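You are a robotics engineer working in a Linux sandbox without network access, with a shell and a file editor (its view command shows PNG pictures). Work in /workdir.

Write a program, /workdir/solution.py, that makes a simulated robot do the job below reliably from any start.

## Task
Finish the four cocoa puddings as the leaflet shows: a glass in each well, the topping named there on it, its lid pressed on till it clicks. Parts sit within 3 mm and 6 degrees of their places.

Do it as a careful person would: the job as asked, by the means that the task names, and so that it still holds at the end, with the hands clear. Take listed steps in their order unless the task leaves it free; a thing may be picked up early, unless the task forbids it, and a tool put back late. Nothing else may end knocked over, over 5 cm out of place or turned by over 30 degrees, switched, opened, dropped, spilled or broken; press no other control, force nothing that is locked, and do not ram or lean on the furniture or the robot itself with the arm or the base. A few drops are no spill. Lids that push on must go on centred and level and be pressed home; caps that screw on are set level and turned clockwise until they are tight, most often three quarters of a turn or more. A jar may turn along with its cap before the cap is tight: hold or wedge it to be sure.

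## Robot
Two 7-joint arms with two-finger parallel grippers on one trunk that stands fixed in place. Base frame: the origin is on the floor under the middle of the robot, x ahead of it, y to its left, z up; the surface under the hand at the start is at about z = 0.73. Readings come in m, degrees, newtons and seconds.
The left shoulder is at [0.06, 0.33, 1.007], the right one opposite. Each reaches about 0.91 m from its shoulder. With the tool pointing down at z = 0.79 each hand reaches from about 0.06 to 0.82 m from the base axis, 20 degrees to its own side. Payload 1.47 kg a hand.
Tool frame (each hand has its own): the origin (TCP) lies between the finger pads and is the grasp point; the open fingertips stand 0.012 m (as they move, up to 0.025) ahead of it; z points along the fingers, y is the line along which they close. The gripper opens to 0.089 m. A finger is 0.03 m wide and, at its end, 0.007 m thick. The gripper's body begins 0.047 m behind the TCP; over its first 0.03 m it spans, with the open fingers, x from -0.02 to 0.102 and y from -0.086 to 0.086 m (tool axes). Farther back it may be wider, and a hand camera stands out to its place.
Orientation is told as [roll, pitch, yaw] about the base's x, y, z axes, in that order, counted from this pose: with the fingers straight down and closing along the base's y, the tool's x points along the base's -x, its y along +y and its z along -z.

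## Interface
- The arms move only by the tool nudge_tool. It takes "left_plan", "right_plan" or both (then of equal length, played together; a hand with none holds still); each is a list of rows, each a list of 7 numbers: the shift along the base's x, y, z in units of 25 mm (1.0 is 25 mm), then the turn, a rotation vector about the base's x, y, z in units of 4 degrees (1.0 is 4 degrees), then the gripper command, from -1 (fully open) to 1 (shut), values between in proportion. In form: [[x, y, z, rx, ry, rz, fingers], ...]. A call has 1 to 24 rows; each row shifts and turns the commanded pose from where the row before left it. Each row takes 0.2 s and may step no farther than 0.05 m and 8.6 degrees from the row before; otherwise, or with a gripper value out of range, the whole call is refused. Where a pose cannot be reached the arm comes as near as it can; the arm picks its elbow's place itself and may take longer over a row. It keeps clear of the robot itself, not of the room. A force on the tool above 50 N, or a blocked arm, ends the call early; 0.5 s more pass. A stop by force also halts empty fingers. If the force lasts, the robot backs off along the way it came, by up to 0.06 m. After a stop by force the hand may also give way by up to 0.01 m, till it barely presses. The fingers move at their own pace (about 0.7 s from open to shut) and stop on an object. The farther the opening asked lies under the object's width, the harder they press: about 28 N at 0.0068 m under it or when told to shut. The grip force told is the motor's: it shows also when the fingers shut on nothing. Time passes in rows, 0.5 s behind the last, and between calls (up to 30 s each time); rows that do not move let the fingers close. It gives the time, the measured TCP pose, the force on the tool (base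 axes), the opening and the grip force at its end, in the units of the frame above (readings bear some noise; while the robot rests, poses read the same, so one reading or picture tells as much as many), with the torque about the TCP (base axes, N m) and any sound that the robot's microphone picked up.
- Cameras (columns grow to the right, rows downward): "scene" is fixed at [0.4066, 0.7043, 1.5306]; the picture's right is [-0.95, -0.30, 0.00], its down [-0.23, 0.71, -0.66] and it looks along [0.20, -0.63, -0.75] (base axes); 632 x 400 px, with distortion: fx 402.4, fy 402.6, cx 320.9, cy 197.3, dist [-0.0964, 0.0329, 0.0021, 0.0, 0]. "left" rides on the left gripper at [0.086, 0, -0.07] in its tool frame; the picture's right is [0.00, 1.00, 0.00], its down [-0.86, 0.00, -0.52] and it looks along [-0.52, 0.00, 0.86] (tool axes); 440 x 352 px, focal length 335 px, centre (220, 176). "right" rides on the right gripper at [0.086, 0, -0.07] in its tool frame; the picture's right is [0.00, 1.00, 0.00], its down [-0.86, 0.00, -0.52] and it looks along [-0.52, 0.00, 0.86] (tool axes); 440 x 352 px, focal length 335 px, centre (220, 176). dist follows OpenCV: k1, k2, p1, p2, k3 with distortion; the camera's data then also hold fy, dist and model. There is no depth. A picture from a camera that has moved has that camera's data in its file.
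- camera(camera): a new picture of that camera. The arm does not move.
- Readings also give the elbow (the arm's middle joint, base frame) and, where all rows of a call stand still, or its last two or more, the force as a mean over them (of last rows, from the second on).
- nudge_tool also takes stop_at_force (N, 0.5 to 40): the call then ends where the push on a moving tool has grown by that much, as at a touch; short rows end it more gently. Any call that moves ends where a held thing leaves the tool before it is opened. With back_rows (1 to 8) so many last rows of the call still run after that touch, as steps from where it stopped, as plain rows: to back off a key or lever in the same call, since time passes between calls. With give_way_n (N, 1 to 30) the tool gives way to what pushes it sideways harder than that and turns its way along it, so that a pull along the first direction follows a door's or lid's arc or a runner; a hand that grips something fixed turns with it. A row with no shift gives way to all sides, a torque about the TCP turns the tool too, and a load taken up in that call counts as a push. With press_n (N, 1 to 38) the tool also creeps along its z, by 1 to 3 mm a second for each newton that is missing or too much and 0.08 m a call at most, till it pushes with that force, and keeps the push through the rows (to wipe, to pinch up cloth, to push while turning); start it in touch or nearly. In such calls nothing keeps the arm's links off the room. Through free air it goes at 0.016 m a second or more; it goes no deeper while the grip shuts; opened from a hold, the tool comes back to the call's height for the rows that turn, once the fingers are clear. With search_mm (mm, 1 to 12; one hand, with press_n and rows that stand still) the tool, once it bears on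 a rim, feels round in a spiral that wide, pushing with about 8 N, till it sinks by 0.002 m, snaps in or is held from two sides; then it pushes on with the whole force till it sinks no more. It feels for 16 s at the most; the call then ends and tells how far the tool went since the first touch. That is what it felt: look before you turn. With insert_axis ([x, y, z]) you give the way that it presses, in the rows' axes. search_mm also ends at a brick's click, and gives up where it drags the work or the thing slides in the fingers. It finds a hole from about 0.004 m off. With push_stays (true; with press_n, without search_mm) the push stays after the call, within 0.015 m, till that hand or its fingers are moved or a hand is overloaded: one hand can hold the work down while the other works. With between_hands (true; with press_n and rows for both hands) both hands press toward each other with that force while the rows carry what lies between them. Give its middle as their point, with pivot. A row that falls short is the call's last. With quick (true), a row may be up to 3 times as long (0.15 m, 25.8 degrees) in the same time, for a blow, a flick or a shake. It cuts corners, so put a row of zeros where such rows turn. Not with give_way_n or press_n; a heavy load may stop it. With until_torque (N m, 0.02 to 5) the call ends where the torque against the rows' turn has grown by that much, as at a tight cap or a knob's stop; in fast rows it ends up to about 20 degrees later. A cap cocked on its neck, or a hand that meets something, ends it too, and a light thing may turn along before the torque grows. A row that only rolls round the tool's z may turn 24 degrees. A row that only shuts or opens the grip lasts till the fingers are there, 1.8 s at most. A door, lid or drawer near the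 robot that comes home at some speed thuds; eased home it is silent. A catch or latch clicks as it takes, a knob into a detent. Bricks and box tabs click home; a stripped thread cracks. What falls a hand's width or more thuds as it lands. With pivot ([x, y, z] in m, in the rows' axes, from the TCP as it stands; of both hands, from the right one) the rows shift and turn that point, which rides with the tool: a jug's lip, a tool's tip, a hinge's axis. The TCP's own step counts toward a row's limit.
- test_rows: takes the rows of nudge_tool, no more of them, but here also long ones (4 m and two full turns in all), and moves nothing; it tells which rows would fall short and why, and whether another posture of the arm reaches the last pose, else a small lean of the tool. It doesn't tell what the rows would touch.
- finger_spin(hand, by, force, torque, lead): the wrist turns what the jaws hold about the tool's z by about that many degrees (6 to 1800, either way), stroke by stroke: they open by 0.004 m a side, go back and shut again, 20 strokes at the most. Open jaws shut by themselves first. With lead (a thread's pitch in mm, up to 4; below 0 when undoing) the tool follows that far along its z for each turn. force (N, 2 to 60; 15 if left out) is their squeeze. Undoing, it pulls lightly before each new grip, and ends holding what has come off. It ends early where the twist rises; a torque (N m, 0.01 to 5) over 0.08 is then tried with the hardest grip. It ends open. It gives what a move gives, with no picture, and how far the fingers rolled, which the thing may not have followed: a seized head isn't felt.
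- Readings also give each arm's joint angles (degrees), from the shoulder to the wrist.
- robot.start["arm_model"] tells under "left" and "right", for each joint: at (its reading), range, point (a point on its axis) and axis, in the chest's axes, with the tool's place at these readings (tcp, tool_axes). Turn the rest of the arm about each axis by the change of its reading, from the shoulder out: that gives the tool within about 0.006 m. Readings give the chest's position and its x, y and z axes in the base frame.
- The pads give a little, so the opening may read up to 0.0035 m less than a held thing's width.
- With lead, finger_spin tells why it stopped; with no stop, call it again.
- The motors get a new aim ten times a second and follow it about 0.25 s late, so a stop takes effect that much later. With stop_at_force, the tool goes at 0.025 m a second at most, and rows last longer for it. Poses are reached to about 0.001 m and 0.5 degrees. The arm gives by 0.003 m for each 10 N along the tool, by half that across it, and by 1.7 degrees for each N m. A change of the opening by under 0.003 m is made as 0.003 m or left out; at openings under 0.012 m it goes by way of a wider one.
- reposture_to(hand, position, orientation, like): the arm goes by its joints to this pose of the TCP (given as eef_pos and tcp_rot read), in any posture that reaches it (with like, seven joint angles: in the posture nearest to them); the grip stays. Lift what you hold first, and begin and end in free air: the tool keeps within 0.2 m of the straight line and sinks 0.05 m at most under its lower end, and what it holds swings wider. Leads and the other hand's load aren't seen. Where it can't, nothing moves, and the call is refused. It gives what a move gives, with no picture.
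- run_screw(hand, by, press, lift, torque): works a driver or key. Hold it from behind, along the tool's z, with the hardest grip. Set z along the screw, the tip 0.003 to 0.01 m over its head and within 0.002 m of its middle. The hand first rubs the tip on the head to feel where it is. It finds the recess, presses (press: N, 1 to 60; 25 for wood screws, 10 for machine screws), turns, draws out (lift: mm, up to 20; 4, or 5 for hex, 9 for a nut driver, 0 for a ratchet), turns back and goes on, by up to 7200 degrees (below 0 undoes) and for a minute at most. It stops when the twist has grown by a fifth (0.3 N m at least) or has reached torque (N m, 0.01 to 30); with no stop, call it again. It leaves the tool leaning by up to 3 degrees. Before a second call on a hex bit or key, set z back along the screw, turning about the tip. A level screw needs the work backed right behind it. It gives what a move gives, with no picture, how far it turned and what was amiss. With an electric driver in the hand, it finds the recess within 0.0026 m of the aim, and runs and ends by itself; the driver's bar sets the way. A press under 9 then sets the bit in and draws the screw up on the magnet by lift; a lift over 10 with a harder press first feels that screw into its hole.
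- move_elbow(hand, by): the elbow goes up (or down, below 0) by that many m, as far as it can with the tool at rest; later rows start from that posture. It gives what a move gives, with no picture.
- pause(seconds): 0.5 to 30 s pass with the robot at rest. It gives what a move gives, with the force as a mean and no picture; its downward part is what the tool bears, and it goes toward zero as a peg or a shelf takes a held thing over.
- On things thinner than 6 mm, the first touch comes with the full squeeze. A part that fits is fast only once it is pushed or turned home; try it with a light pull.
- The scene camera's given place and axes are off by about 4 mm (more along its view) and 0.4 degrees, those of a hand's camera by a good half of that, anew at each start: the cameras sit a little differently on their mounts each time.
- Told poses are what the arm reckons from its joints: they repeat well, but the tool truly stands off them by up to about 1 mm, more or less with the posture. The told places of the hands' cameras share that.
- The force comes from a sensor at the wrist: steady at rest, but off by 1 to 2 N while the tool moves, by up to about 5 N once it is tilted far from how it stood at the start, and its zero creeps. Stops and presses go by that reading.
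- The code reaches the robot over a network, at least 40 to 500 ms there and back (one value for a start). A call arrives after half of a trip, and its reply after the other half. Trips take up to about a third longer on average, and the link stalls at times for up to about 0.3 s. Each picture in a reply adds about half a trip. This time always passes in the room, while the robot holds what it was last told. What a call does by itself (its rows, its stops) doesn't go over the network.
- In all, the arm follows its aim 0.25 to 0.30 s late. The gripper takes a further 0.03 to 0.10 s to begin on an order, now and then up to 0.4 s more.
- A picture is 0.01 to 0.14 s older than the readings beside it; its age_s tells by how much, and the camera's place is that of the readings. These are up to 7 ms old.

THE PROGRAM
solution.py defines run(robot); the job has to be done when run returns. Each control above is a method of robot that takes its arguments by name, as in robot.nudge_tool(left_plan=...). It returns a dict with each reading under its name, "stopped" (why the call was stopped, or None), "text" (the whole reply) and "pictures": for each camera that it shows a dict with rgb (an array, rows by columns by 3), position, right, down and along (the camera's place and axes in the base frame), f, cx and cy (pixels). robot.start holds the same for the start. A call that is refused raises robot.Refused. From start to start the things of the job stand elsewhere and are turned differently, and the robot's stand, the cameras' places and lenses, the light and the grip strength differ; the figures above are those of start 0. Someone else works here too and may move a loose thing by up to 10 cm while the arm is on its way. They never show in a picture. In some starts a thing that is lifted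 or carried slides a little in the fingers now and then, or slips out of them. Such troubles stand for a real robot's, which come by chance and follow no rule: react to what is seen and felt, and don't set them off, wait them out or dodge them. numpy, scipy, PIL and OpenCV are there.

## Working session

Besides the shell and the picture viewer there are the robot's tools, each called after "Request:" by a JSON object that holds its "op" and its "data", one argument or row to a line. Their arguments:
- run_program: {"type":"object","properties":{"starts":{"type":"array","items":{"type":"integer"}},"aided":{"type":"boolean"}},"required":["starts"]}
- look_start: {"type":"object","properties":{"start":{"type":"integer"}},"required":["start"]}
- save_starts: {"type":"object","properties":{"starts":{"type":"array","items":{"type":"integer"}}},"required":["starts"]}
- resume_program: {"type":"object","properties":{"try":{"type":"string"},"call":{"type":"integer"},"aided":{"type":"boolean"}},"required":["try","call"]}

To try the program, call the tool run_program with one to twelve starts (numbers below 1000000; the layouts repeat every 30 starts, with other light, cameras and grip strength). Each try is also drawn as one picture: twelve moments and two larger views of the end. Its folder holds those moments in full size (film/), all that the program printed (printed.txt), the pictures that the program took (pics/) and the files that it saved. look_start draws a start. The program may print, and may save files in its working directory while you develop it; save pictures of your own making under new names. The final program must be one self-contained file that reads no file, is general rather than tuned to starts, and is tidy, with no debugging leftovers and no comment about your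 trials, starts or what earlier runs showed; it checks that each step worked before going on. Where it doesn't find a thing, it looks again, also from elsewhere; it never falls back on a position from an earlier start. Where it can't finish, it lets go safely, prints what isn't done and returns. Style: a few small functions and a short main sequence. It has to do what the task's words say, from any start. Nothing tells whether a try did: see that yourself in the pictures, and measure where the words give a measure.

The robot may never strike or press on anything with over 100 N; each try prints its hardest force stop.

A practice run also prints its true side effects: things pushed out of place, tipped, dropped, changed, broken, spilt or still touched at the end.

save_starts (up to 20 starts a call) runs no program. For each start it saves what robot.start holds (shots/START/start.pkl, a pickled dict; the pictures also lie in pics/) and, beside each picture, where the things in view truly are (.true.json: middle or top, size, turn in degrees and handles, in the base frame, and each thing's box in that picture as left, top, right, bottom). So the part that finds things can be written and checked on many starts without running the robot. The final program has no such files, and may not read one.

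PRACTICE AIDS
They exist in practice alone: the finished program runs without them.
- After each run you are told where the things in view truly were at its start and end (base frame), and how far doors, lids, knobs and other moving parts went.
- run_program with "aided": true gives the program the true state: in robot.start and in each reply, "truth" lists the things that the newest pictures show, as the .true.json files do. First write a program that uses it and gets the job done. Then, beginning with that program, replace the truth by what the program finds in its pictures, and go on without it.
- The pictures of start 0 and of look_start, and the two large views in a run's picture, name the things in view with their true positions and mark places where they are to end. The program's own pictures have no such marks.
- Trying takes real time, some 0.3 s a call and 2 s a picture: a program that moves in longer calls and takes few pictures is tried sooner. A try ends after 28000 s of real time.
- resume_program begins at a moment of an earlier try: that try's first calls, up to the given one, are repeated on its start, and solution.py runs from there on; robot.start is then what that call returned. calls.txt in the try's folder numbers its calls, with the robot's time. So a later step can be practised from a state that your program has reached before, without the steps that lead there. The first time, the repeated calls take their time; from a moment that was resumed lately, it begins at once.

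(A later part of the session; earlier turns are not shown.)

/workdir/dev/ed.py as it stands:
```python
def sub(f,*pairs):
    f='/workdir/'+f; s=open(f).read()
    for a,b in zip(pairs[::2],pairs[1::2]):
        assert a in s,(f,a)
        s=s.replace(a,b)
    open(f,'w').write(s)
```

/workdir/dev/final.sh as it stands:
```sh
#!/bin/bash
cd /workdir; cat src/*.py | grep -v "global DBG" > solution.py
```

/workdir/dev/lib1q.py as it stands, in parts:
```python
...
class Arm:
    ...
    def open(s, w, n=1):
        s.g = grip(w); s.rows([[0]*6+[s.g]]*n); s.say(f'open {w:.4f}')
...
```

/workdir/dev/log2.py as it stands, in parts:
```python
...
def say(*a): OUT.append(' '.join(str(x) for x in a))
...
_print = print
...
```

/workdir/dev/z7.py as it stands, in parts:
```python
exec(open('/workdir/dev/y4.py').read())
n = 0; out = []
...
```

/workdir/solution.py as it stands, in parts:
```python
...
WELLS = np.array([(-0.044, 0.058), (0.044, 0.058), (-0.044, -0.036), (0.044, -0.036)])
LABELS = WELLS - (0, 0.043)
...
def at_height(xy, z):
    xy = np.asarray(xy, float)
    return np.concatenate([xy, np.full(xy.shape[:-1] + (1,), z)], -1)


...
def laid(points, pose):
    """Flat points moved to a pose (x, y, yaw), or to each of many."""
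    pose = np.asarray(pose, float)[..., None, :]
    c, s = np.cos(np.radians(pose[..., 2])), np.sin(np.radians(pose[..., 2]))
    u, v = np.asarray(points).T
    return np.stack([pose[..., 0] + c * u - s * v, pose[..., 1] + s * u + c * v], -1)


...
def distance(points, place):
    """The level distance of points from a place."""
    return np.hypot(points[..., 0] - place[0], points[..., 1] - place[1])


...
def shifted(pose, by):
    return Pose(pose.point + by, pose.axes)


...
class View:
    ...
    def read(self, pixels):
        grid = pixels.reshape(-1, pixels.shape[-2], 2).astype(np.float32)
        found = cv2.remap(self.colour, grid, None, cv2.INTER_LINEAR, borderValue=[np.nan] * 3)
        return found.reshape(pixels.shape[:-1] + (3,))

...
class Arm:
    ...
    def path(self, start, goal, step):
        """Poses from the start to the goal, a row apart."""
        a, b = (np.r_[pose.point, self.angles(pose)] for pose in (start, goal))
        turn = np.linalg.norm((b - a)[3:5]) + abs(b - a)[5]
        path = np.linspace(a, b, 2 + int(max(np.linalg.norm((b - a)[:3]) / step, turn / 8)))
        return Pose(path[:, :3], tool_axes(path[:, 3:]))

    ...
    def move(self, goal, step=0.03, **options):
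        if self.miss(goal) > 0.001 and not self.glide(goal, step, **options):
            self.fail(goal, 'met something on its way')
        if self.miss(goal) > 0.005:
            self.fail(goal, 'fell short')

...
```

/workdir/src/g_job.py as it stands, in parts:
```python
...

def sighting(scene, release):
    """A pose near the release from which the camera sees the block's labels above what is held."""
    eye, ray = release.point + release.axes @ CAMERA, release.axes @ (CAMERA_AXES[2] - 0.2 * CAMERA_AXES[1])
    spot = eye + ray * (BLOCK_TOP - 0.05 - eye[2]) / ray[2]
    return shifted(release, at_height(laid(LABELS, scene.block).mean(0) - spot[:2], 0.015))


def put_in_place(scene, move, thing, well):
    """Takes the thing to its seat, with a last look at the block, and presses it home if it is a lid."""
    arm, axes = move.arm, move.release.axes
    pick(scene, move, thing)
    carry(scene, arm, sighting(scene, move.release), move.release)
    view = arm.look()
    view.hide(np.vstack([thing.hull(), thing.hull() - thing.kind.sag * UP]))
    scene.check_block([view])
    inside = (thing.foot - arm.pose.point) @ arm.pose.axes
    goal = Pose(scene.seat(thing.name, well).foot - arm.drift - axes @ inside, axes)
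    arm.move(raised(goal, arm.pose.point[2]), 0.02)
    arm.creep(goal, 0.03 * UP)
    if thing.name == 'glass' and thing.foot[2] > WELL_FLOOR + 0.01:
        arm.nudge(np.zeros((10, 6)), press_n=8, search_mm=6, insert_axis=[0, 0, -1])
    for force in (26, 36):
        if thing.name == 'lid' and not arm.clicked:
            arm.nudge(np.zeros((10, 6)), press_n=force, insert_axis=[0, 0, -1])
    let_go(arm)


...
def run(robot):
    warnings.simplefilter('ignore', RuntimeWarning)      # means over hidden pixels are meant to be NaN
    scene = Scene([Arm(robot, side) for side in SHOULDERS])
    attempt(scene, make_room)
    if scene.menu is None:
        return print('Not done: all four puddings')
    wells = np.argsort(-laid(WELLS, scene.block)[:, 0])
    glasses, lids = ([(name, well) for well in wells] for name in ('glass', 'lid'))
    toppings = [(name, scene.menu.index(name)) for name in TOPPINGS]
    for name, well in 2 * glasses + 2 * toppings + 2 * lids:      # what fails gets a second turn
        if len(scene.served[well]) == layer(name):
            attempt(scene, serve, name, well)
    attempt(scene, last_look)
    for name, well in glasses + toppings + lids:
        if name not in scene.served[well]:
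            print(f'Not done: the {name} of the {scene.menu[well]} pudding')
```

```bash
cd /workdir && python - <<'EOF'
import sys; sys.path.insert(0,'/workdir/dev')
from ed import sub
sub('src/g_job.py', '''def sighting(scene, release):
    """A pose near the release from which the camera sees the block's labels above what is held."""
''', '''def sighting(scene, release, thing):
    """A pose near the release from which the camera sees the block's labels above what is held.
    A glass keeps to its own side of the block, so that it need not be lifted over its neighbour."""
''', '''    return shifted(release, at_height(laid(LABELS, scene.block).mean(0) - spot[:2], 0.015))
''', '''    shift = (laid(LABELS, scene.block).mean(0) - spot[:2]) * (1, 0.3 if thing.name == 'glass' else 1)
    return shifted(release, at_height(shift, 0.015))
''', '''sighting(scene, move.release), move''', '''sighting(scene, move.release, thing), move''',
'''    wells = np.argsort(-laid(WELLS, scene.block)[:, 0])
''', '''    centres, glass_board = laid(WELLS, scene.block), scene.boards[1][0]
    wells = np.argsort(-2 * centres[:, 0] - distance(centres, glass_board))       # the farthest first
''')
EOF
cat > dev/only_glass.py <<'EOF'

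_attempt = attempt
def attempt(scene, step, *a):
    if a and a[0] == 'glass' or not scene.menu: return _attempt(scene, step, *a)
def print(*a):
    if 'Not done' not in a[0]: _print(*a)
    say('!!', *a)
EOF
dev/build.sh dev/log.py dev/log2.py && python -c "import ast;ast.parse(open('solution.py').read())"
```

```text
(no output)
```

Request:
{"op": "run_program", "data": {
  "starts": [173,169,168],
  "aided": true
}}

```text
start 173: the program ran to its end; ended at 1192 s after 657 calls; force stops 0; side effects: none; picture: runs/024_start173/film.png
truly, at the start (base frame, m): marble serving block middle [0.615, 0.165, 0.743], turned -90.0 degrees; glass of cocoa pudding middle [0.555, 0.421, 0.771], turned -90.0 degrees; strawberry middle [0.78, -0.083, 0.742], turned -141.0 degrees; glass of cocoa pudding middle [0.575, 0.343, 0.771], turned -137.0 degrees; meringue middle [0.466, -0.243, 0.742], turned -135.0 degrees; glass of cocoa pudding middle [0.665, 0.421, 0.771], turned -90.0 degrees; pistachio macaron middle [0.596, 0.017, 0.749], turned 105.0 degrees; glass of cocoa pudding middle [0.665, 0.333, 0.771], turned -90.0 degrees; chocolate truffle middle [0.714, -0.245, 0.741], turned 32.0 degrees; dome lid middle [0.595, -0.047, 0.757], turned 95.0 degrees; dome lid middle [0.611, -0.164, 0.757], turned -131.0 degrees; dome lid middle [0.709, 0.007, 0.757], turned 171.0 degrees; dome lid middle [0.624, -0.263, 0.747], turned 89.0 degrees; topping board middle [0.615, -0.09, 0.735], turned -90.0 degrees; glass board middle [0.615, 0.377, 0.735], turned -90.0 degrees
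truly, at the end (base frame, m): marble serving block middle [0.615, 0.165, 0.743], turned -90.0 degrees; glass of cocoa pudding middle [0.579, 0.122, 0.771], turned -120.0 degrees; strawberry middle [0.672, 0.21, 0.806], turned -95.0 degrees; glass of cocoa pudding middle [0.674, 0.21, 0.771], turned -148.0 degrees; meringue middle [0.673, 0.119, 0.806], turned -85.0 degrees; glass of cocoa pudding middle [0.579, 0.21, 0.771], turned -112.0 degrees; pistachio macaron middle [0.579, 0.21, 0.803], turned 152.0 degrees; glass of cocoa pudding middle [0.673, 0.121, 0.771], turned -111.0 degrees; chocolate truffle middle [0.578, 0.122, 0.805], turned 132.0 degrees; dome lid middle [0.673, 0.121, 0.811], turned 115.0 degrees; dome lid middle [0.579, 0.122, 0.811], turned -110.0 degrees; dome lid middle [0.674, 0.21, 0.811], turned -172.0 degrees; dome lid middle [0.579, 0.21, 0.811], turned 127.0 degrees; glass board middle [0.615, 0.377, 0.735], turned -90.0 degrees; pudding leaflet middle [0.887, 0.165, 0.863], turned -90.0 degrees; topping board middle [0.615, -0.09, 0.735], turned -90.0 degrees
Trying again: no lid is seen where it is looked for

start 169: the program ran to its end; ended at 1079 s after 674 calls; force stops 0; side effects: none; picture: runs/024_start169/film.png
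truly, at the start (base frame, m): marble serving block middle [0.652, 0.068, 0.743], turned -90.0 degrees; glass of cocoa pudding middle [0.57, 0.313, 0.771], turned -89.0 degrees; strawberry middle [0.62, -0.069, 0.752], turned 149.0 degrees; glass of cocoa pudding middle [0.572, 0.225, 0.771], turned -89.0 degrees; meringue middle [0.745, -0.245, 0.752], turned 64.0 degrees; glass of cocoa pudding middle [0.649, 0.305, 0.771], turned 171.0 degrees; pistachio macaron middle [0.814, -0.235, 0.739], turned 56.0 degrees; glass of cocoa pudding middle [0.669, 0.223, 0.771], turned 155.0 degrees; chocolate truffle middle [0.778, -0.294, 0.741], turned -36.0 degrees; dome lid middle [0.615, -0.147, 0.757], turned -90.0 degrees; dome lid middle [0.654, -0.237, 0.757], turned 39.0 degrees; dome lid middle [0.715, -0.147, 0.757], turned -90.0 degrees; dome lid middle [0.647, -0.354, 0.747], turned -109.0 degrees; topping board middle [0.615, -0.19, 0.735], turned -90.0 degrees
truly, at the end (base frame, m): marble serving block middle [0.652, 0.068, 0.743], turned -90.0 degrees; glass of cocoa pudding middle [0.617, 0.112, 0.771], turned -110.0 degrees; strawberry middle [0.711, 0.111, 0.806], turned 148.0 degrees; glass of cocoa pudding middle [0.711, 0.112, 0.771], turned -99.0 degrees; meringue middle [0.71, 0.025, 0.806], turned 85.0 degrees; glass of cocoa pudding middle [0.617, 0.025, 0.771], turned 140.0 degrees; pistachio macaron middle [0.617, 0.114, 0.803], turned 84.0 degrees; glass of cocoa pudding middle [0.711, 0.024, 0.771], turned 137.0 degrees; chocolate truffle middle [0.616, 0.027, 0.805], turned -7.0 degrees; dome lid middle [0.711, 0.112, 0.811], turned -68.0 degrees; dome lid middle [0.617, 0.025, 0.811], turned 59.0 degrees; dome lid middle [0.711,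 0.024, 0.811], turned -78.0 degrees; dome lid middle [0.617, 0.112, 0.811], turned -66.0 degrees; pudding leaflet middle [0.883, 0.118, 0.863], turned -88.0 degrees; glass board middle [0.631, 0.271, 0.735], turned -89.0 degrees; topping board middle [0.615, -0.19, 0.735], turned -90.0 degrees

start 168: the program ran to its end; ended at 1244 s after 609 calls; force stops 0; side effects: none; picture: runs/024_start168/film.png
truly, at the start (base frame, m): marble serving block middle [0.639, 0.113, 0.743], turned -90.0 degrees; glass of cocoa pudding middle [0.553, 0.372, 0.771], turned -88.0 degrees; strawberry middle [0.749, -0.031, 0.752], turned 144.0 degrees; glass of cocoa pudding middle [0.542, 0.295, 0.771], turned -73.0 degrees; meringue middle [0.722, -0.126, 0.752], turned -120.0 degrees; glass of cocoa pudding middle [0.683, 0.367, 0.771], turned 50.0 degrees; pistachio macaron middle [0.68, -0.024, 0.749], turned -41.0 degrees; glass of cocoa pudding middle [0.636, 0.278, 0.771], turned 29.0 degrees; chocolate truffle middle [0.778, -0.261, 0.741], turned 15.0 degrees; dome lid middle [0.641, -0.103, 0.757], turned 128.0 degrees; dome lid middle [0.689, -0.203, 0.757], turned 56.0 degrees; dome lid middle [0.807, -0.189, 0.747], turned -52.0 degrees; glass board middle [0.614, 0.33, 0.735], turned -88.0 degrees
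truly, at the end (base frame, m): marble serving block middle [0.639, 0.113, 0.743], turned -90.0 degrees; glass of cocoa pudding middle [0.604, 0.158, 0.771], turned -108.0 degrees; strawberry middle [0.698, 0.157, 0.806], turned 145.0 degrees; glass of cocoa pudding middle [0.603, 0.07, 0.771], turned -134.0 degrees; meringue middle [0.697, 0.068, 0.806], turned -111.0 degrees; glass of cocoa pudding middle [0.698, 0.157, 0.771], turned 30.0 degrees; pistachio macaron middle [0.604, 0.159, 0.803], turned -31.0 degrees; glass of cocoa pudding middle [0.697, 0.068, 0.771], turned 18.0 degrees; chocolate truffle middle [0.603, 0.07, 0.805], turned 65.0 degrees; dome lid middle [0.697, 0.068, 0.811], turned 146.0 degrees; dome lid middle [0.698, 0.157, 0.811], turned 86.0 degrees; dome lid middle [0.603, 0.07, 0.811], turned -22.0 degrees; dome lid middle [0.604, 0.158, 0.811], turned 144.0 degrees; pudding leaflet middle [0.887, 0.115, 0.863], turned -90.0 degrees; glass board middle [0.614, 0.33, 0.735], turned -88.0 degrees; topping board middle [0.615, -0.14, 0.735], turned -90.0 degrees
```

```bash
cd /workdir && dev/final.sh && for d in runs/024_*; do grep -E "^== |carried foot|held" $d/dev.txt | awk '/^== /{n=$2; w=$4} /carried/{ if (n=="glass") printf "%s ", $4 } /share.*held/{ if (n=="glass") {for(i=1;i<=NF;i++) if ($i=="share") printf "(%s) ", $(i+1)} }'; grep -E "OFFSET|^== " $d/dev.txt | awk '/^== /{n=$2; if (n!="glass" && n!="lid") printf "| %s ", n} /OFFSET/{ if (n!="glass" && n!="lid") printf "%s ", $2 }'; grep LAST $d/dev.txt; done; grep -B3 -A4 "no lid is seen" runs/024_start173/dev.txt | cut -c1-220; grep SURVEY runs/024_start173/dev.txt | cut -c1-200
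```

```text
0.784 (0.45) 0.789 (0.42) 0.790 (0.39) 0.789 (0.31) | meringue 0.5 | strawberry 0.9 | truffle 1.0 | macaron 0.8 LAST [0.8, 0.7, 0.88, 0.74] [array([-0.742, -0.838,  0.   ]), array([-0.112, -0.327,  0.   ])]
0.788 (0.42) 0.789 (0.41) 0.784 (0.39) 0.790 (0.31) | meringue 1.1 | strawberry 1.7 1.8 1.6 | truffle 1.4 | macaron 1.1 LAST [0.85, 0.8, 0.8, 0.71] [array([0.748, 1.123, 0.   ]), array([-0.945,  0.109,  0.   ])]
0.789 (0.48) 0.790 (0.45) 0.785 (0.47) 0.791 (0.38) | meringue 1.2 | strawberry 0.6 | truffle 0.9 | macaron 0.7 LAST [0.77, 0.78, 0.73, 0.61] [array([-0.582, -0.488,  0.   ]), array([-0.427, -0.191,  0.   ])]
  block d [-0.2  0.2] share 0.91 err [-1.4 -0.9] 
  OFFSET 0.7 [ 0.6 -0.2  0. ]
== lid well 1 t=819.1 call 459
!! Trying again: no lid is seen where it is looked for [call 468]
SURVEY#86 4 [  0.614   0.164 269.965] lid:622,-256 lid:594,-48 lid:694,-72 lid:610,-162
== lid well 1 t=873.5 call 495
 inspect#98 r [ 0.594 -0.046  0.74 ] lean 0 round 0.74 mis [0.07] err [-0.8  0.6  0. ] T0
  MOVE call 503 cost 0.8 left [-40   5   0] -> [-20   5   0] at [0.67 0.12 0.83] hold [-0. -2.]
SURVEY#0 12 [  0.613   0.164 269.918] lid:594,-48 lid:624,-258 lid:612,-162 lid:708,8 gla:664,332 gla:664,422 gla:572,340 gla:556,422 str:778,-82 mac:594,18 mer:466,-244 tru:710,-242
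SURVEY#86 4 [  0.614   0.164 269.965] lid:622,-256 lid:594,-48 lid:694,-72 lid:610,-162
```

```bash
cd /workdir && grep -c DBG solution.py; awk 'length > 115' solution.py; python -m pyflakes solution.py 2>&1 | head; python -c "import ast;ast.parse(open('solution.py').read())"; diff dev/solution_v022.py solution.py | grep -c '^[<>]'; md5sum solution.py; cp solution.py dev/solution_v025.py
```

```text
0
python3.13: No module named pyflakes
83
ee422c9516434cdf9d01861f8ff73d33  solution.py
```

Request:
{"op": "run_program", "data": {
  "starts": [175,176,178,179,183,199],
  "aided": false
}}

```text
start 175: the program ran to its end; ended at 1076 s after 596 calls; force stops 0; side effects: none; picture: runs/025_start175/film.png
truly, at the start (base frame, m): marble serving block middle [0.623, 0.154, 0.743], turned -92.0 degrees; glass of cocoa pudding middle [0.549, 0.426, 0.771], turned 113.0 degrees; strawberry middle [0.55, -0.244, 0.742], turned -4.0 degrees; glass of cocoa pudding middle [0.551, 0.328, 0.771], turned 131.0 degrees; meringue middle [0.619, -0.238, 0.742], turned 51.0 degrees; glass of cocoa pudding middle [0.634, 0.422, 0.771], turned -86.0 degrees; pistachio macaron middle [0.595, 0.017, 0.749], turned 60.0 degrees; glass of cocoa pudding middle [0.64, 0.335, 0.771], turned -86.0 degrees; chocolate truffle middle [0.668, -0.262, 0.741], turned 19.0 degrees; dome lid middle [0.653, -0.082, 0.757], turned 85.0 degrees; dome lid middle [0.557, -0.133, 0.757], turned -91.0 degrees; dome lid middle [0.719, 0.005, 0.757], turned 61.0 degrees; dome lid middle [0.755, -0.178, 0.757], turned 83.0 degrees; glass board middle [0.587, 0.375, 0.735], turned -86.0 degrees; topping board middle [0.615, -0.09, 0.735], turned -90.0 degrees; pudding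 leaflet middle [0.881, 0.18, 0.863], turned -91.0 degrees
truly, at the end (base frame, m): marble serving block middle [0.623, 0.154, 0.743], turned -92.0 degrees; glass of cocoa pudding middle [0.589, 0.199, 0.771], turned 93.0 degrees; strawberry middle [0.684, 0.195, 0.806], turned 57.0 degrees; glass of cocoa pudding middle [0.684, 0.195, 0.771], turned 123.0 degrees; meringue middle [0.68, 0.108, 0.806], turned -179.0 degrees; glass of cocoa pudding middle [0.586, 0.11, 0.771], turned -116.0 degrees; pistachio macaron middle [0.589, 0.2, 0.803], turned 80.0 degrees; glass of cocoa pudding middle [0.68, 0.107, 0.771], turned -106.0 degrees; chocolate truffle middle [0.586, 0.109, 0.805], turned 51.0 degrees; dome lid middle [0.684, 0.195, 0.811], turned 104.0 degrees; dome lid middle [0.586, 0.11, 0.811], turned -69.0 degrees; dome lid middle [0.68, 0.107, 0.811], turned 72.0 degrees; dome lid middle [0.589, 0.199, 0.811], turned 124.0 degrees; pudding leaflet middle [0.881, 0.18, 0.863], turned -91.0 degrees; glass board middle [0.587, 0.375, 0.735], turned -86.0 degrees; topping board middle [0.615, -0.09, 0.735], turned -90.0 degrees

start 176: the program ran to its end; ended at 1156 s after 700 calls; force stops 0; side effects: none; picture: runs/025_start176/film.png
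truly, at the start (base frame, m): marble serving block middle [0.615, 0.115, 0.743], turned -90.0 degrees; glass of cocoa pudding middle [0.55, 0.375, 0.771], turned -92.0 degrees; strawberry middle [0.758, 0.021, 0.742], turned -22.0 degrees; glass of cocoa pudding middle [0.56, 0.278, 0.771], turned -163.0 degrees; meringue middle [0.617, 0.002, 0.746], turned -170.0 degrees; glass of cocoa pudding middle [0.66, 0.37, 0.771], turned -92.0 degrees; pistachio macaron middle [0.506, -0.28, 0.744], turned -47.0 degrees; glass of cocoa pudding middle [0.656, 0.283, 0.771], turned -92.0 degrees; chocolate truffle middle [0.491, -0.18, 0.751], turned 15.0 degrees; dome lid middle [0.564, -0.148, 0.757], turned 61.0 degrees; dome lid middle [0.653, -0.203, 0.757], turned 166.0 degrees; dome lid middle [0.746, -0.184, 0.757], turned 171.0 degrees; dome lid middle [0.784, -0.274, 0.752], turned 9.0 degrees; glass board middle [0.608, 0.328, 0.735], turned -92.0 degrees; topping board middle [0.615, -0.14, 0.735], turned -90.0 degrees; pudding leaflet middle [0.89, 0.121, 0.863], turned -90.0 degrees
truly, at the end (base frame, m): marble serving block middle [0.615, 0.115, 0.743], turned -90.0 degrees; glass of cocoa pudding middle [0.579, 0.072, 0.771], turned -130.0 degrees; strawberry middle [0.674, 0.16, 0.806], turned -32.0 degrees; glass of cocoa pudding middle [0.674, 0.16, 0.771], turned -172.0 degrees; meringue middle [0.675, 0.071, 0.806], turned -87.0 degrees; glass of cocoa pudding middle [0.58, 0.159, 0.771], turned -107.0 degrees; pistachio macaron middle [0.58, 0.158, 0.803], turned -92.0 degrees; glass of cocoa pudding middle [0.674, 0.071, 0.771], turned -111.0 degrees; chocolate truffle middle [0.58, 0.071, 0.805], turned 37.0 degrees; dome lid middle [0.674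, 0.071, 0.811], turned 83.0 degrees; dome lid middle [0.579, 0.072, 0.811], turned -162.0 degrees; dome lid middle [0.674, 0.16, 0.811], turned -157.0 degrees; dome lid middle [0.58, 0.159, 0.811], turned 51.0 degrees; glass board middle [0.608, 0.329, 0.735], turned -92.0 degrees; pudding leaflet middle [0.89, 0.121, 0.863], turned -90.0 degrees; topping board middle [0.615, -0.14, 0.735], turned -90.0 degrees

start 178: the program ran to its end; ended at 1204 s after 625 calls; force stops 0; side effects: none; picture: runs/025_start178/film.png
truly, at the start (base frame, m): marble serving block middle [0.647, 0.016, 0.743], turned -91.0 degrees; glass of cocoa pudding middle [0.572, 0.266, 0.771], turned -91.0 degrees; strawberry middle [0.523, -0.427, 0.742], turned 68.0 degrees; glass of cocoa pudding middle [0.601, 0.173, 0.771], turned -11.0 degrees; meringue middle [0.667, -0.125, 0.752], turned -155.0 degrees; glass of cocoa pudding middle [0.682, 0.264, 0.771], turned -91.0 degrees; pistachio macaron middle [0.5, -0.203, 0.749], turned 59.0 degrees; glass of cocoa pudding middle [0.679, 0.196, 0.771], turned 93.0 degrees; chocolate truffle middle [0.778, -0.352, 0.741], turned -105.0 degrees; dome lid middle [0.615, -0.197, 0.757], turned -90.0 degrees; dome lid middle [0.615, -0.302, 0.757], turned -90.0 degrees; dome lid middle [0.727, -0.221, 0.757], turned -33.0 degrees; dome lid middle [0.598, -0.393, 0.752], turned 58.0 degrees; topping board middle [0.615, -0.24, 0.735], turned -90.0 degrees; glass board middle [0.632, 0.221, 0.735], turned -91.0 degrees
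truly, at the end (base frame, m): marble serving block middle [0.647, 0.016, 0.743], turned -91.0 degrees; glass of cocoa pudding middle [0.611, -0.027, 0.771], turned -111.0 degrees; strawberry middle [0.708, 0.059, 0.806], turned 106.0 degrees; glass of cocoa pudding middle [0.707, 0.059, 0.771], turned -12.0 degrees; meringue middle [0.704, -0.029, 0.806], turned -145.0 degrees; glass of cocoa pudding middle [0.613, 0.06, 0.771], turned -111.0 degrees; pistachio macaron middle [0.612, 0.06, 0.803], turned 80.0 degrees; glass of cocoa pudding middle [0.705, -0.029, 0.771], turned 23.0 degrees; chocolate truffle middle [0.611, -0.027, 0.805], turned -74.0 degrees; dome lid middle [0.705, -0.029, 0.811], turned -83.0 degrees; dome lid middle [0.611, -0.027, 0.811], turned -60.0 degrees; dome lid middle [0.707, 0.059, 0.811], turned -14.0 degrees; dome lid middle [0.613, 0.06, 0.811], turned 120.0 degrees; pudding leaflet middle [0.882, 0.059, 0.863], turned -91.0 degrees; glass board middle [0.632, 0.221, 0.735], turned -91.0 degrees; topping board middle [0.615, -0.24, 0.735], turned -90.0 degrees

start 179: the program ran to its end; ended at 1087 s after 634 calls; force stops 0; side effects: none; picture: runs/025_start179/film.png
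truly, at the start (base frame, m): marble serving block middle [0.688, 0.152, 0.743], turned -90.0 degrees; glass of cocoa pudding middle [0.61, 0.423, 0.771], turned -92.0 degrees; strawberry middle [0.645, -0.246, 0.742], turned 139.0 degrees; glass of cocoa pudding middle [0.606, 0.335, 0.771], turned -92.0 degrees; meringue middle [0.576, -0.18, 0.752], turned -100.0 degrees; glass of cocoa pudding middle [0.716, 0.402, 0.771], turned 75.0 degrees; pistachio macaron middle [0.56, -0.237, 0.739], turned 27.0 degrees; glass of cocoa pudding middle [0.716, 0.331, 0.771], turned -92.0 degrees; chocolate truffle middle [0.775, 0.031, 0.751], turned -2.0 degrees; dome lid middle [0.687, -0.021, 0.757], turned -133.0 degrees; dome lid middle [0.692, -0.118, 0.757], turned -139.0 degrees; dome lid middle [0.798, -0.157, 0.757], turned -58.0 degrees; dome lid middle [0.733, -0.261, 0.747], turned -1.0 degrees; glass board middle [0.668, 0.377, 0.735], turned -92.0 degrees; topping board middle [0.665, -0.09, 0.735], turned -90.0 degrees
truly, at the end (base frame, m): marble serving block middle [0.688, 0.152, 0.743], turned -90.0 degrees; glass of cocoa pudding middle [0.653, 0.197, 0.771], turned -110.0 degrees; strawberry middle [0.746, 0.197, 0.806], turned 179.0 degrees; glass of cocoa pudding middle [0.747, 0.196, 0.771], turned -103.0 degrees; meringue middle [0.745, 0.108, 0.806], turned -82.0 degrees; glass of cocoa pudding middle [0.652, 0.108, 0.771], turned 42.0 degrees; pistachio macaron middle [0.651, 0.196, 0.803], turned 87.0 degrees; glass of cocoa pudding middle [0.747, 0.107, 0.771], turned -154.0 degrees; chocolate truffle middle [0.651, 0.107, 0.805], turned 15.0 degrees; dome lid middle [0.747, 0.107, 0.811], turned -125.0 degrees; dome lid middle [0.747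, 0.196, 0.811], turned -111.0 degrees; dome lid middle [0.652, 0.108, 0.811], turned -31.0 degrees; dome lid middle [0.653, 0.197, 0.811], turned 27.0 degrees; pudding leaflet middle [0.935, 0.176, 0.863], turned -89.0 degrees; glass board middle [0.668, 0.377, 0.735], turned -92.0 degrees; topping board middle [0.665, -0.09, 0.735], turned -90.0 degrees

start 183: the program ran to its end; ended at 1319 s after 786 calls; force stops 0; side effects: none; picture: runs/025_start183/film.png
truly, at the start (base frame, m): marble serving block middle [0.617, 0.159, 0.743], turned -90.0 degrees; glass of cocoa pudding middle [0.55, 0.42, 0.771], turned -89.0 degrees; strawberry middle [0.43, -0.044, 0.741], turned 151.0 degrees; glass of cocoa pudding middle [0.551, 0.332, 0.771], turned -89.0 degrees; meringue middle [0.527, -0.005, 0.752], turned -94.0 degrees; glass of cocoa pudding middle [0.66, 0.421, 0.771], turned -89.0 degrees; pistachio macaron middle [0.751, -0.079, 0.749], turned -121.0 degrees; glass of cocoa pudding middle [0.629, 0.339, 0.771], turned -176.0 degrees; chocolate truffle middle [0.662, 0.013, 0.751], turned 62.0 degrees; dome lid middle [0.633, -0.048, 0.757], turned -9.0 degrees; dome lid middle [0.54, -0.158, 0.757], turned 111.0 degrees; dome lid middle [0.619, -0.266, 0.747], turned 34.0 degrees; dome lid middle [0.768, -0.233, 0.752], turned -123.0 degrees; glass board middle [0.61, 0.377, 0.735], turned -89.0 degrees; topping board middle [0.611, -0.101, 0.735], turned -94.0 degrees
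truly, at the end (base frame, m): marble serving block middle [0.617, 0.159, 0.743], turned -90.0 degrees; glass of cocoa pudding middle [0.582, 0.116, 0.771], turned -117.0 degrees; strawberry middle [0.676, 0.204, 0.806], turned -133.0 degrees; glass of cocoa pudding middle [0.676, 0.203, 0.771], turned -97.0 degrees; meringue middle [0.677, 0.116, 0.806], turned -103.0 degrees; glass of cocoa pudding middle [0.582, 0.203, 0.771], turned -111.0 degrees; pistachio macaron middle [0.582, 0.204, 0.803], turned -94.0 degrees; glass of cocoa pudding middle [0.676, 0.116, 0.771], turned 163.0 degrees; chocolate truffle middle [0.58, 0.115, 0.805], turned 74.0 degrees; dome lid middle [0.676, 0.116, 0.811], turned -2.0 degrees; dome lid middle [0.676, 0.203, 0.811], turned 154.0 degrees; dome lid middle [0.582, 0.116, 0.811], turned 63.0 degrees; dome lid middle [0.582, 0.203, 0.811], turned -84.0 degrees; glass board middle [0.61, 0.377, 0.735], turned -89.0 degrees; pudding leaflet middle [0.888, 0.209, 0.863], turned -91.0 degrees; topping board middle [0.611, -0.101, 0.735], turned -94.0 degrees

start 199: the program ran to its end; ended at 1116 s after 699 calls; force stops 0; side effects: none; picture: runs/025_start199/film.png
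truly, at the start (base frame, m): marble serving block middle [0.652, 0.068, 0.743], turned -90.0 degrees; glass of cocoa pudding middle [0.57, 0.313, 0.771], turned -89.0 degrees; strawberry middle [0.62, -0.069, 0.752], turned 149.0 degrees; glass of cocoa pudding middle [0.572, 0.225, 0.771], turned -89.0 degrees; meringue middle [0.745, -0.245, 0.752], turned 63.0 degrees; glass of cocoa pudding middle [0.649, 0.305, 0.771], turned 171.0 degrees; pistachio macaron middle [0.814, -0.235, 0.739], turned 56.0 degrees; glass of cocoa pudding middle [0.669, 0.222, 0.771], turned 154.0 degrees; chocolate truffle middle [0.778, -0.295, 0.741], turned -36.0 degrees; dome lid middle [0.615, -0.147, 0.757], turned -90.0 degrees; dome lid middle [0.654, -0.237, 0.757], turned 39.0 degrees; dome lid middle [0.715, -0.147, 0.757], turned -90.0 degrees; dome lid middle [0.647, -0.354, 0.747], turned -109.0 degrees; topping board middle [0.615, -0.19, 0.735], turned -90.0 degrees; glass board middle [0.631, 0.271, 0.735], turned -89.0 degrees; pudding leaflet middle [0.883, 0.118, 0.863], turned -88.0 degrees
truly, at the end (base frame, m): marble serving block middle [0.652, 0.068, 0.743], turned -90.0 degrees; glass of cocoa pudding middle [0.617, 0.113, 0.771], turned -109.0 degrees; strawberry middle [0.712, 0.111, 0.806], turned -180.0 degrees; glass of cocoa pudding middle [0.711, 0.112, 0.771], turned -96.0 degrees; meringue middle [0.712, 0.025, 0.806], turned 25.0 degrees; glass of cocoa pudding middle [0.617, 0.025, 0.771], turned 140.0 degrees; pistachio macaron middle [0.617, 0.114, 0.803], turned 85.0 degrees; glass of cocoa pudding middle [0.711, 0.024, 0.771], turned 158.0 degrees; chocolate truffle middle [0.618, 0.023, 0.805], turned -8.0 degrees; dome lid middle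 [0.711, 0.112, 0.811], turned -67.0 degrees; dome lid middle [0.617, 0.025, 0.811], turned 58.0 degrees; dome lid middle [0.711, 0.024, 0.811], turned -77.0 degrees; dome lid middle [0.617, 0.113, 0.811], turned -55.0 degrees; pudding leaflet middle [0.883, 0.118, 0.863], turned -88.0 degrees; glass board middle [0.631, 0.271, 0.735], turned -89.0 degrees; topping board middle [0.615, -0.19, 0.735], turned -90.0 degrees
```

Request:
{"op": "run_program", "data": {
  "starts": [186,193,195,197,200,211],
  "aided": false
}}

```text
start 186: the program ran to its end; ended at 1131 s after 702 calls; force stops 0; side effects: none; picture: runs/026_start186/film.png
truly, at the start (base frame, m): marble serving block middle [0.615, 0.165, 0.743], turned -90.0 degrees; glass of cocoa pudding middle [0.547, 0.429, 0.771], turned -94.0 degrees; strawberry middle [0.723, -0.247, 0.741], turned 58.0 degrees; glass of cocoa pudding middle [0.541, 0.341, 0.771], turned -94.0 degrees; meringue middle [0.604, 0.052, 0.746], turned -143.0 degrees; glass of cocoa pudding middle [0.657, 0.421, 0.771], turned -94.0 degrees; pistachio macaron middle [0.562, -0.245, 0.739], turned 18.0 degrees; glass of cocoa pudding middle [0.65, 0.333, 0.771], turned -94.0 degrees; chocolate truffle middle [0.516, -0.241, 0.741], turned -7.0 degrees; dome lid middle [0.615, -0.047, 0.757], turned -90.0 degrees; dome lid middle [0.674, -0.134, 0.757], turned 153.0 degrees; dome lid middle [0.506, -0.122, 0.757], turned 180.0 degrees; dome lid middle [0.792, -0.164, 0.752], turned 12.0 degrees; glass board middle [0.604, 0.381, 0.735], turned -94.0 degrees; topping board middle [0.615, -0.09, 0.735], turned -90.0 degrees; pudding leaflet middle [0.886, 0.132, 0.863], turned -91.0 degrees
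truly, at the end (base frame, m): marble serving block middle [0.615, 0.165, 0.743], turned -90.0 degrees; glass of cocoa pudding middle [0.58, 0.21, 0.771], turned -114.0 degrees; strawberry middle [0.673, 0.21, 0.806], turned 39.0 degrees; glass of cocoa pudding middle [0.674, 0.21, 0.771], turned -105.0 degrees; meringue middle [0.674, 0.12, 0.806], turned -66.0 degrees; glass of cocoa pudding middle [0.58, 0.121, 0.771], turned -125.0 degrees; pistachio macaron middle [0.58, 0.211, 0.803], turned 59.0 degrees; glass of cocoa pudding middle [0.674, 0.121, 0.771], turned -118.0 degrees; chocolate truffle middle [0.579, 0.122, 0.805], turned 43.0 degrees; dome lid middle [0.674, 0.121, 0.811], turned -79.0 degrees; dome lid middle [0.674, 0.21, 0.811], turned -176.0 degrees; dome lid middle [0.58, 0.121, 0.811], turned -153.0 degrees; dome lid middle [0.58, 0.21, 0.811], turned 42.0 degrees; glass board middle [0.604, 0.381, 0.735], turned -94.0 degrees; pudding leaflet middle [0.886, 0.132, 0.863], turned -91.0 degrees; topping board middle [0.615, -0.09, 0.735], turned -90.0 degrees

start 193: the program ran to its end; ended at 1337 s after 755 calls; force stops 0; side effects: none; picture: runs/026_start193/film.png
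truly, at the start (base frame, m): marble serving block middle [0.665, 0.015, 0.743], turned -90.0 degrees; glass of cocoa pudding middle [0.621, 0.264, 0.771], turned -90.0 degrees; strawberry middle [0.641, -0.386, 0.742], turned -159.0 degrees; glass of cocoa pudding middle [0.647, 0.184, 0.771], turned -15.0 degrees; meringue middle [0.793, -0.074, 0.738], turned -151.0 degrees; glass of cocoa pudding middle [0.702, 0.262, 0.771], turned -14.0 degrees; pistachio macaron middle [0.506, -0.221, 0.744], turned -147.0 degrees; glass of cocoa pudding middle [0.731, 0.177, 0.771], turned -90.0 degrees; chocolate truffle middle [0.561, -0.32, 0.751], turned -29.0 degrees; dome lid middle [0.665, -0.197, 0.757], turned -90.0 degrees; dome lid middle [0.665, -0.302, 0.757], turned -90.0 degrees; dome lid middle [0.765, -0.197, 0.757], turned -90.0 degrees; dome lid middle [0.764, -0.33, 0.757], turned -73.0 degrees; topping board middle [0.665, -0.24, 0.735], turned -90.0 degrees
truly, at the end (base frame, m): marble serving block middle [0.665, 0.015, 0.743], turned -90.0 degrees; glass of cocoa pudding middle [0.63, -0.028, 0.771], turned -110.0 degrees; strawberry middle [0.723, 0.06, 0.806], turned -39.0 degrees; glass of cocoa pudding middle [0.724, 0.06, 0.771], turned -6.0 degrees; meringue middle [0.723, -0.028, 0.806], turned 47.0 degrees; glass of cocoa pudding middle [0.63, 0.06, 0.771], turned -35.0 degrees; pistachio macaron middle [0.63, 0.06, 0.803], turned -105.0 degrees; glass of cocoa pudding middle [0.723, -0.028, 0.771], turned -89.0 degrees; chocolate truffle middle [0.63, -0.028, 0.805], turned -13.0 degrees; dome lid middle [0.724, 0.06, 0.811], turned -72.0 degrees; dome lid middle [0.63, -0.028, 0.811], turned -59.0 degrees; dome lid middle [0.723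, -0.028, 0.811], turned -82.0 degrees; dome lid middle [0.63, 0.06, 0.811], turned -44.0 degrees; glass board middle [0.681, 0.221, 0.735], turned -90.0 degrees; pudding leaflet middle [0.937, 0.015, 0.863], turned -90.0 degrees; topping board middle [0.665, -0.24, 0.735], turned -90.0 degrees
Trying again: the truffle does not show where it is looked for

start 195: the program ran to its end; ended at 1392 s after 820 calls; force stops 0; side effects: none; picture: runs/026_start195/film.png
truly, at the start (base frame, m): marble serving block middle [0.698, 0.171, 0.743], turned -88.0 degrees; glass of cocoa pudding middle [0.616, 0.407, 0.771], turned -32.0 degrees; strawberry middle [0.782, -0.124, 0.752], turned 65.0 degrees; glass of cocoa pudding middle [0.607, 0.328, 0.771], turned -91.0 degrees; meringue middle [0.554, -0.01, 0.752], turned -90.0 degrees; glass of cocoa pudding middle [0.719, 0.414, 0.771], turned -91.0 degrees; pistachio macaron middle [0.53, -0.06, 0.749], turned -64.0 degrees; glass of cocoa pudding middle [0.692, 0.326, 0.771], turned -78.0 degrees; chocolate truffle middle [0.636, 0.063, 0.742], turned -144.0 degrees; dome lid middle [0.645, -0.057, 0.757], turned -90.0 degrees; dome lid middle [0.654, -0.133, 0.757], turned 7.0 degrees; dome lid middle [0.731, -0.01, 0.757], turned 68.0 degrees; dome lid middle [0.7, -0.259, 0.752], turned -84.0 degrees; topping board middle [0.645, -0.1, 0.735], turned -90.0 degrees
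truly, at the end (base frame, m): marble serving block middle [0.698, 0.171, 0.743], turned -88.0 degrees; glass of cocoa pudding middle [0.664, 0.125, 0.771], turned -61.0 degrees; strawberry middle [0.755, 0.217, 0.806], turned 95.0 degrees; glass of cocoa pudding middle [0.755, 0.217, 0.771], turned -121.0 degrees; meringue middle [0.757, 0.127, 0.806], turned -86.0 degrees; glass of cocoa pudding middle [0.662, 0.213, 0.771], turned -109.0 degrees; pistachio macaron middle [0.662, 0.213, 0.803], turned -32.0 degrees; glass of cocoa pudding middle [0.757, 0.127, 0.771], turned -95.0 degrees; chocolate truffle middle [0.664, 0.126, 0.805], turned 118.0 degrees; dome lid middle [0.755, 0.217, 0.811], turned -53.0 degrees; dome lid middle [0.664, 0.125, 0.811], turned 26.0 degrees; dome lid middle [0.757, 0.127, 0.811], turned 81.0 degrees; dome lid middle [0.662, 0.213, 0.811], turned -31.0 degrees; pudding leaflet middle [0.925, 0.103, 0.863], turned -92.0 degrees; glass board middle [0.668, 0.371, 0.735], turned -91.0 degrees; topping board middle [0.645, -0.1, 0.735], turned -90.0 degrees
Trying again: no truffle is seen where it is looked for

start 197: the program ran to its end; ended at 1073 s after 641 calls; force stops 0; side effects: none; picture: runs/026_start197/film.png
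truly, at the start (base frame, m): marble serving block middle [0.623, 0.121, 0.743], turned -90.0 degrees; glass of cocoa pudding middle [0.56, 0.362, 0.771], turned -105.0 degrees; strawberry middle [0.597, -0.019, 0.752], turned -63.0 degrees; glass of cocoa pudding middle [0.548, 0.29, 0.771], turned -91.0 degrees; meringue middle [0.764, 0.137, 0.742], turned -97.0 degrees; glass of cocoa pudding middle [0.66, 0.376, 0.771], turned -91.0 degrees; pistachio macaron middle [0.524, -0.279, 0.744], turned -142.0 degrees; glass of cocoa pudding middle [0.658, 0.288, 0.771], turned -91.0 degrees; chocolate truffle middle [0.513, -0.322, 0.741], turned 7.0 degrees; dome lid middle [0.615, -0.097, 0.757], turned -90.0 degrees; dome lid middle [0.596, -0.196, 0.757], turned 103.0 degrees; dome lid middle [0.734, -0.072, 0.757], turned 175.0 degrees; dome lid middle [0.8, -0.184, 0.747], turned -25.0 degrees; glass board middle [0.609, 0.332, 0.735], turned -91.0 degrees; topping board middle [0.615, -0.14, 0.735], turned -90.0 degrees; pudding leaflet middle [0.887, 0.115, 0.863], turned -90.0 degrees
truly, at the end (base frame, m): marble serving block middle [0.623, 0.121, 0.743], turned -90.0 degrees; glass of cocoa pudding middle [0.588, 0.077, 0.771], turned -134.0 degrees; strawberry middle [0.682, 0.166, 0.806], turned -31.0 degrees; glass of cocoa pudding middle [0.681, 0.165, 0.771], turned -129.0 degrees; meringue middle [0.681, 0.078, 0.806], turned -117.0 degrees; glass of cocoa pudding middle [0.587, 0.166, 0.771], turned -111.0 degrees; pistachio macaron middle [0.586, 0.165, 0.803], turned -35.0 degrees; glass of cocoa pudding middle [0.682, 0.078, 0.771], turned -112.0 degrees; chocolate truffle middle [0.588, 0.077, 0.805], turned 38.0 degrees; dome lid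 middle [0.681, 0.165, 0.811], turned -57.0 degrees; dome lid middle [0.588, 0.077, 0.811], turned 134.0 degrees; dome lid middle [0.682, 0.078, 0.811], turned -174.0 degrees; dome lid middle [0.587, 0.166, 0.811], turned -5.0 degrees; glass board middle [0.609, 0.332, 0.735], turned -91.0 degrees; pudding leaflet middle [0.887, 0.115, 0.863], turned -90.0 degrees; topping board middle [0.615, -0.14, 0.735], turned -90.0 degrees

start 200: the program ran to its end; ended at 1323 s after 822 calls; force stops 0; side effects: none; picture: runs/026_start200/film.png
truly, at the start (base frame, m): marble serving block middle [0.627, 0.015, 0.743], turned -87.0 degrees; glass of cocoa pudding middle [0.56, 0.276, 0.771], turned -88.0 degrees; strawberry middle [0.735, -0.386, 0.742], turned -179.0 degrees; glass of cocoa pudding middle [0.594, 0.199, 0.771], turned -156.0 degrees; meringue middle [0.62, -0.412, 0.738], turned 151.0 degrees; glass of cocoa pudding middle [0.67, 0.279, 0.771], turned -88.0 degrees; pistachio macaron middle [0.521, -0.313, 0.749], turned 160.0 degrees; glass of cocoa pudding middle [0.672, 0.191, 0.771], turned -88.0 degrees; chocolate truffle middle [0.728, -0.224, 0.751], turned -160.0 degrees; dome lid middle [0.61, -0.207, 0.757], turned -86.0 degrees; dome lid middle [0.617, -0.312, 0.757], turned -86.0 degrees; dome lid middle [0.537, -0.409, 0.752], turned 78.0 degrees; dome lid middle [0.763, -0.286, 0.757], turned 2.0 degrees; glass board middle [0.621, 0.234, 0.735], turned -88.0 degrees; topping board middle [0.613, -0.249, 0.735], turned -86.0 degrees
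truly, at the end (base frame, m): marble serving block middle [0.627, 0.015, 0.743], turned -87.0 degrees; glass of cocoa pudding middle [0.594, -0.03, 0.771], turned -111.0 degrees; strawberry middle [0.683, 0.064, 0.806], turned -88.0 degrees; glass of cocoa pudding middle [0.683, 0.063, 0.771], turned -165.0 degrees; meringue middle [0.689, -0.024, 0.806], turned -26.0 degrees; glass of cocoa pudding middle [0.589, 0.058, 0.771], turned -119.0 degrees; pistachio macaron middle [0.589, 0.058, 0.803], turned -160.0 degrees; glass of cocoa pudding middle [0.688, -0.024, 0.771], turned -118.0 degrees; chocolate truffle middle [0.594, -0.028, 0.805], turned -173.0 degrees; dome lid middle [0.688, -0.024, 0.811], turned -68.0 degrees; dome lid middle [0.594, -0.03, 0.811], turned -54.0 degrees; dome lid middle [0.589, 0.058, 0.811], turned 136.0 degrees; dome lid middle [0.683, 0.063, 0.811], turned 19.0 degrees; pudding leaflet middle [0.887, 0.015, 0.863], turned -90.0 degrees; glass board middle [0.621, 0.234, 0.735], turned -88.0 degrees; topping board middle [0.613, -0.249, 0.735], turned -86.0 degrees

start 211: the program ran to its end; ended at 1084 s after 672 calls; force stops 0; side effects: none; picture: runs/026_start211/film.png
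truly, at the start (base frame, m): marble serving block middle [0.666, -0.005, 0.743], turned -90.0 degrees; glass of cocoa pudding middle [0.599, 0.266, 0.771], turned -82.0 degrees; strawberry middle [0.71, -0.409, 0.742], turned -12.0 degrees; glass of cocoa pudding middle [0.611, 0.179, 0.771], turned -82.0 degrees; meringue middle [0.741, -0.131, 0.752], turned 85.0 degrees; glass of cocoa pudding middle [0.708, 0.281, 0.771], turned -82.0 degrees; pistachio macaron middle [0.522, -0.381, 0.743], turned -165.0 degrees; glass of cocoa pudding middle [0.696, 0.189, 0.771], turned 112.0 degrees; chocolate truffle middle [0.831, -0.327, 0.741], turned 50.0 degrees; dome lid middle [0.665, -0.197, 0.757], turned -90.0 degrees; dome lid middle [0.734, -0.294, 0.757], turned -30.0 degrees; dome lid middle [0.573, -0.234, 0.757], turned -127.0 degrees; dome lid middle [0.597, -0.419, 0.747], turned 167.0 degrees; glass board middle [0.665, 0.231, 0.735], turned -82.0 degrees; topping board middle [0.665, -0.24, 0.735], turned -90.0 degrees
truly, at the end (base frame, m): marble serving block middle [0.666, -0.005, 0.743], turned -90.0 degrees; glass of cocoa pudding middle [0.631, -0.048, 0.771], turned -102.0 degrees; strawberry middle [0.725, 0.04, 0.806], turned 28.0 degrees; glass of cocoa pudding middle [0.725, 0.04, 0.771], turned -82.0 degrees; meringue middle [0.724, -0.049, 0.806], turned 84.0 degrees; glass of cocoa pudding middle [0.631, 0.04, 0.771], turned -111.0 degrees; pistachio macaron middle [0.63, 0.04, 0.803], turned -53.0 degrees; glass of cocoa pudding middle [0.725, -0.048, 0.771], turned 90.0 degrees; chocolate truffle middle [0.63, -0.048, 0.805], turned 79.0 degrees; dome lid middle [0.725, -0.048, 0.811], turned -82.0 degrees; dome lid middle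 [0.631, -0.048, 0.811], turned 0.0 degrees; dome lid middle [0.725, 0.04, 0.811], turned -106.0 degrees; dome lid middle [0.631, 0.04, 0.811], turned -153.0 degrees; pudding leaflet middle [0.937, 0.015, 0.863], turned -90.0 degrees; glass board middle [0.665, 0.231, 0.735], turned -82.0 degrees; topping board middle [0.665, -0.24, 0.735], turned -90.0 degrees
```

```bash
cd /workdir && md5sum solution.py dev/solution_v025.py && wc -l solution.py && ls runs | tail -15 && for s in 193 195; do echo "== $s"; ls runs/026_start$s; cat runs/026_start$s/printed.txt; done
```

```text
ee422c9516434cdf9d01861f8ff73d33  solution.py
ee422c9516434cdf9d01861f8ff73d33  dev/solution_v025.py
1266 solution.py
024_start168
024_start169
024_start173
025_start175
025_start176
025_start178
025_start179
025_start183
025_start199
026_start186
026_start193
026_start195
026_start197
026_start200
026_start211
== 193
calls.txt
film
film.png
pics
printed.txt
solution.py
Trying again: the truffle does not show where it is looked for
== 195
calls.txt
film
film.png
pics
printed.txt
solution.py
Trying again: no truffle is seen where it is looked for
```

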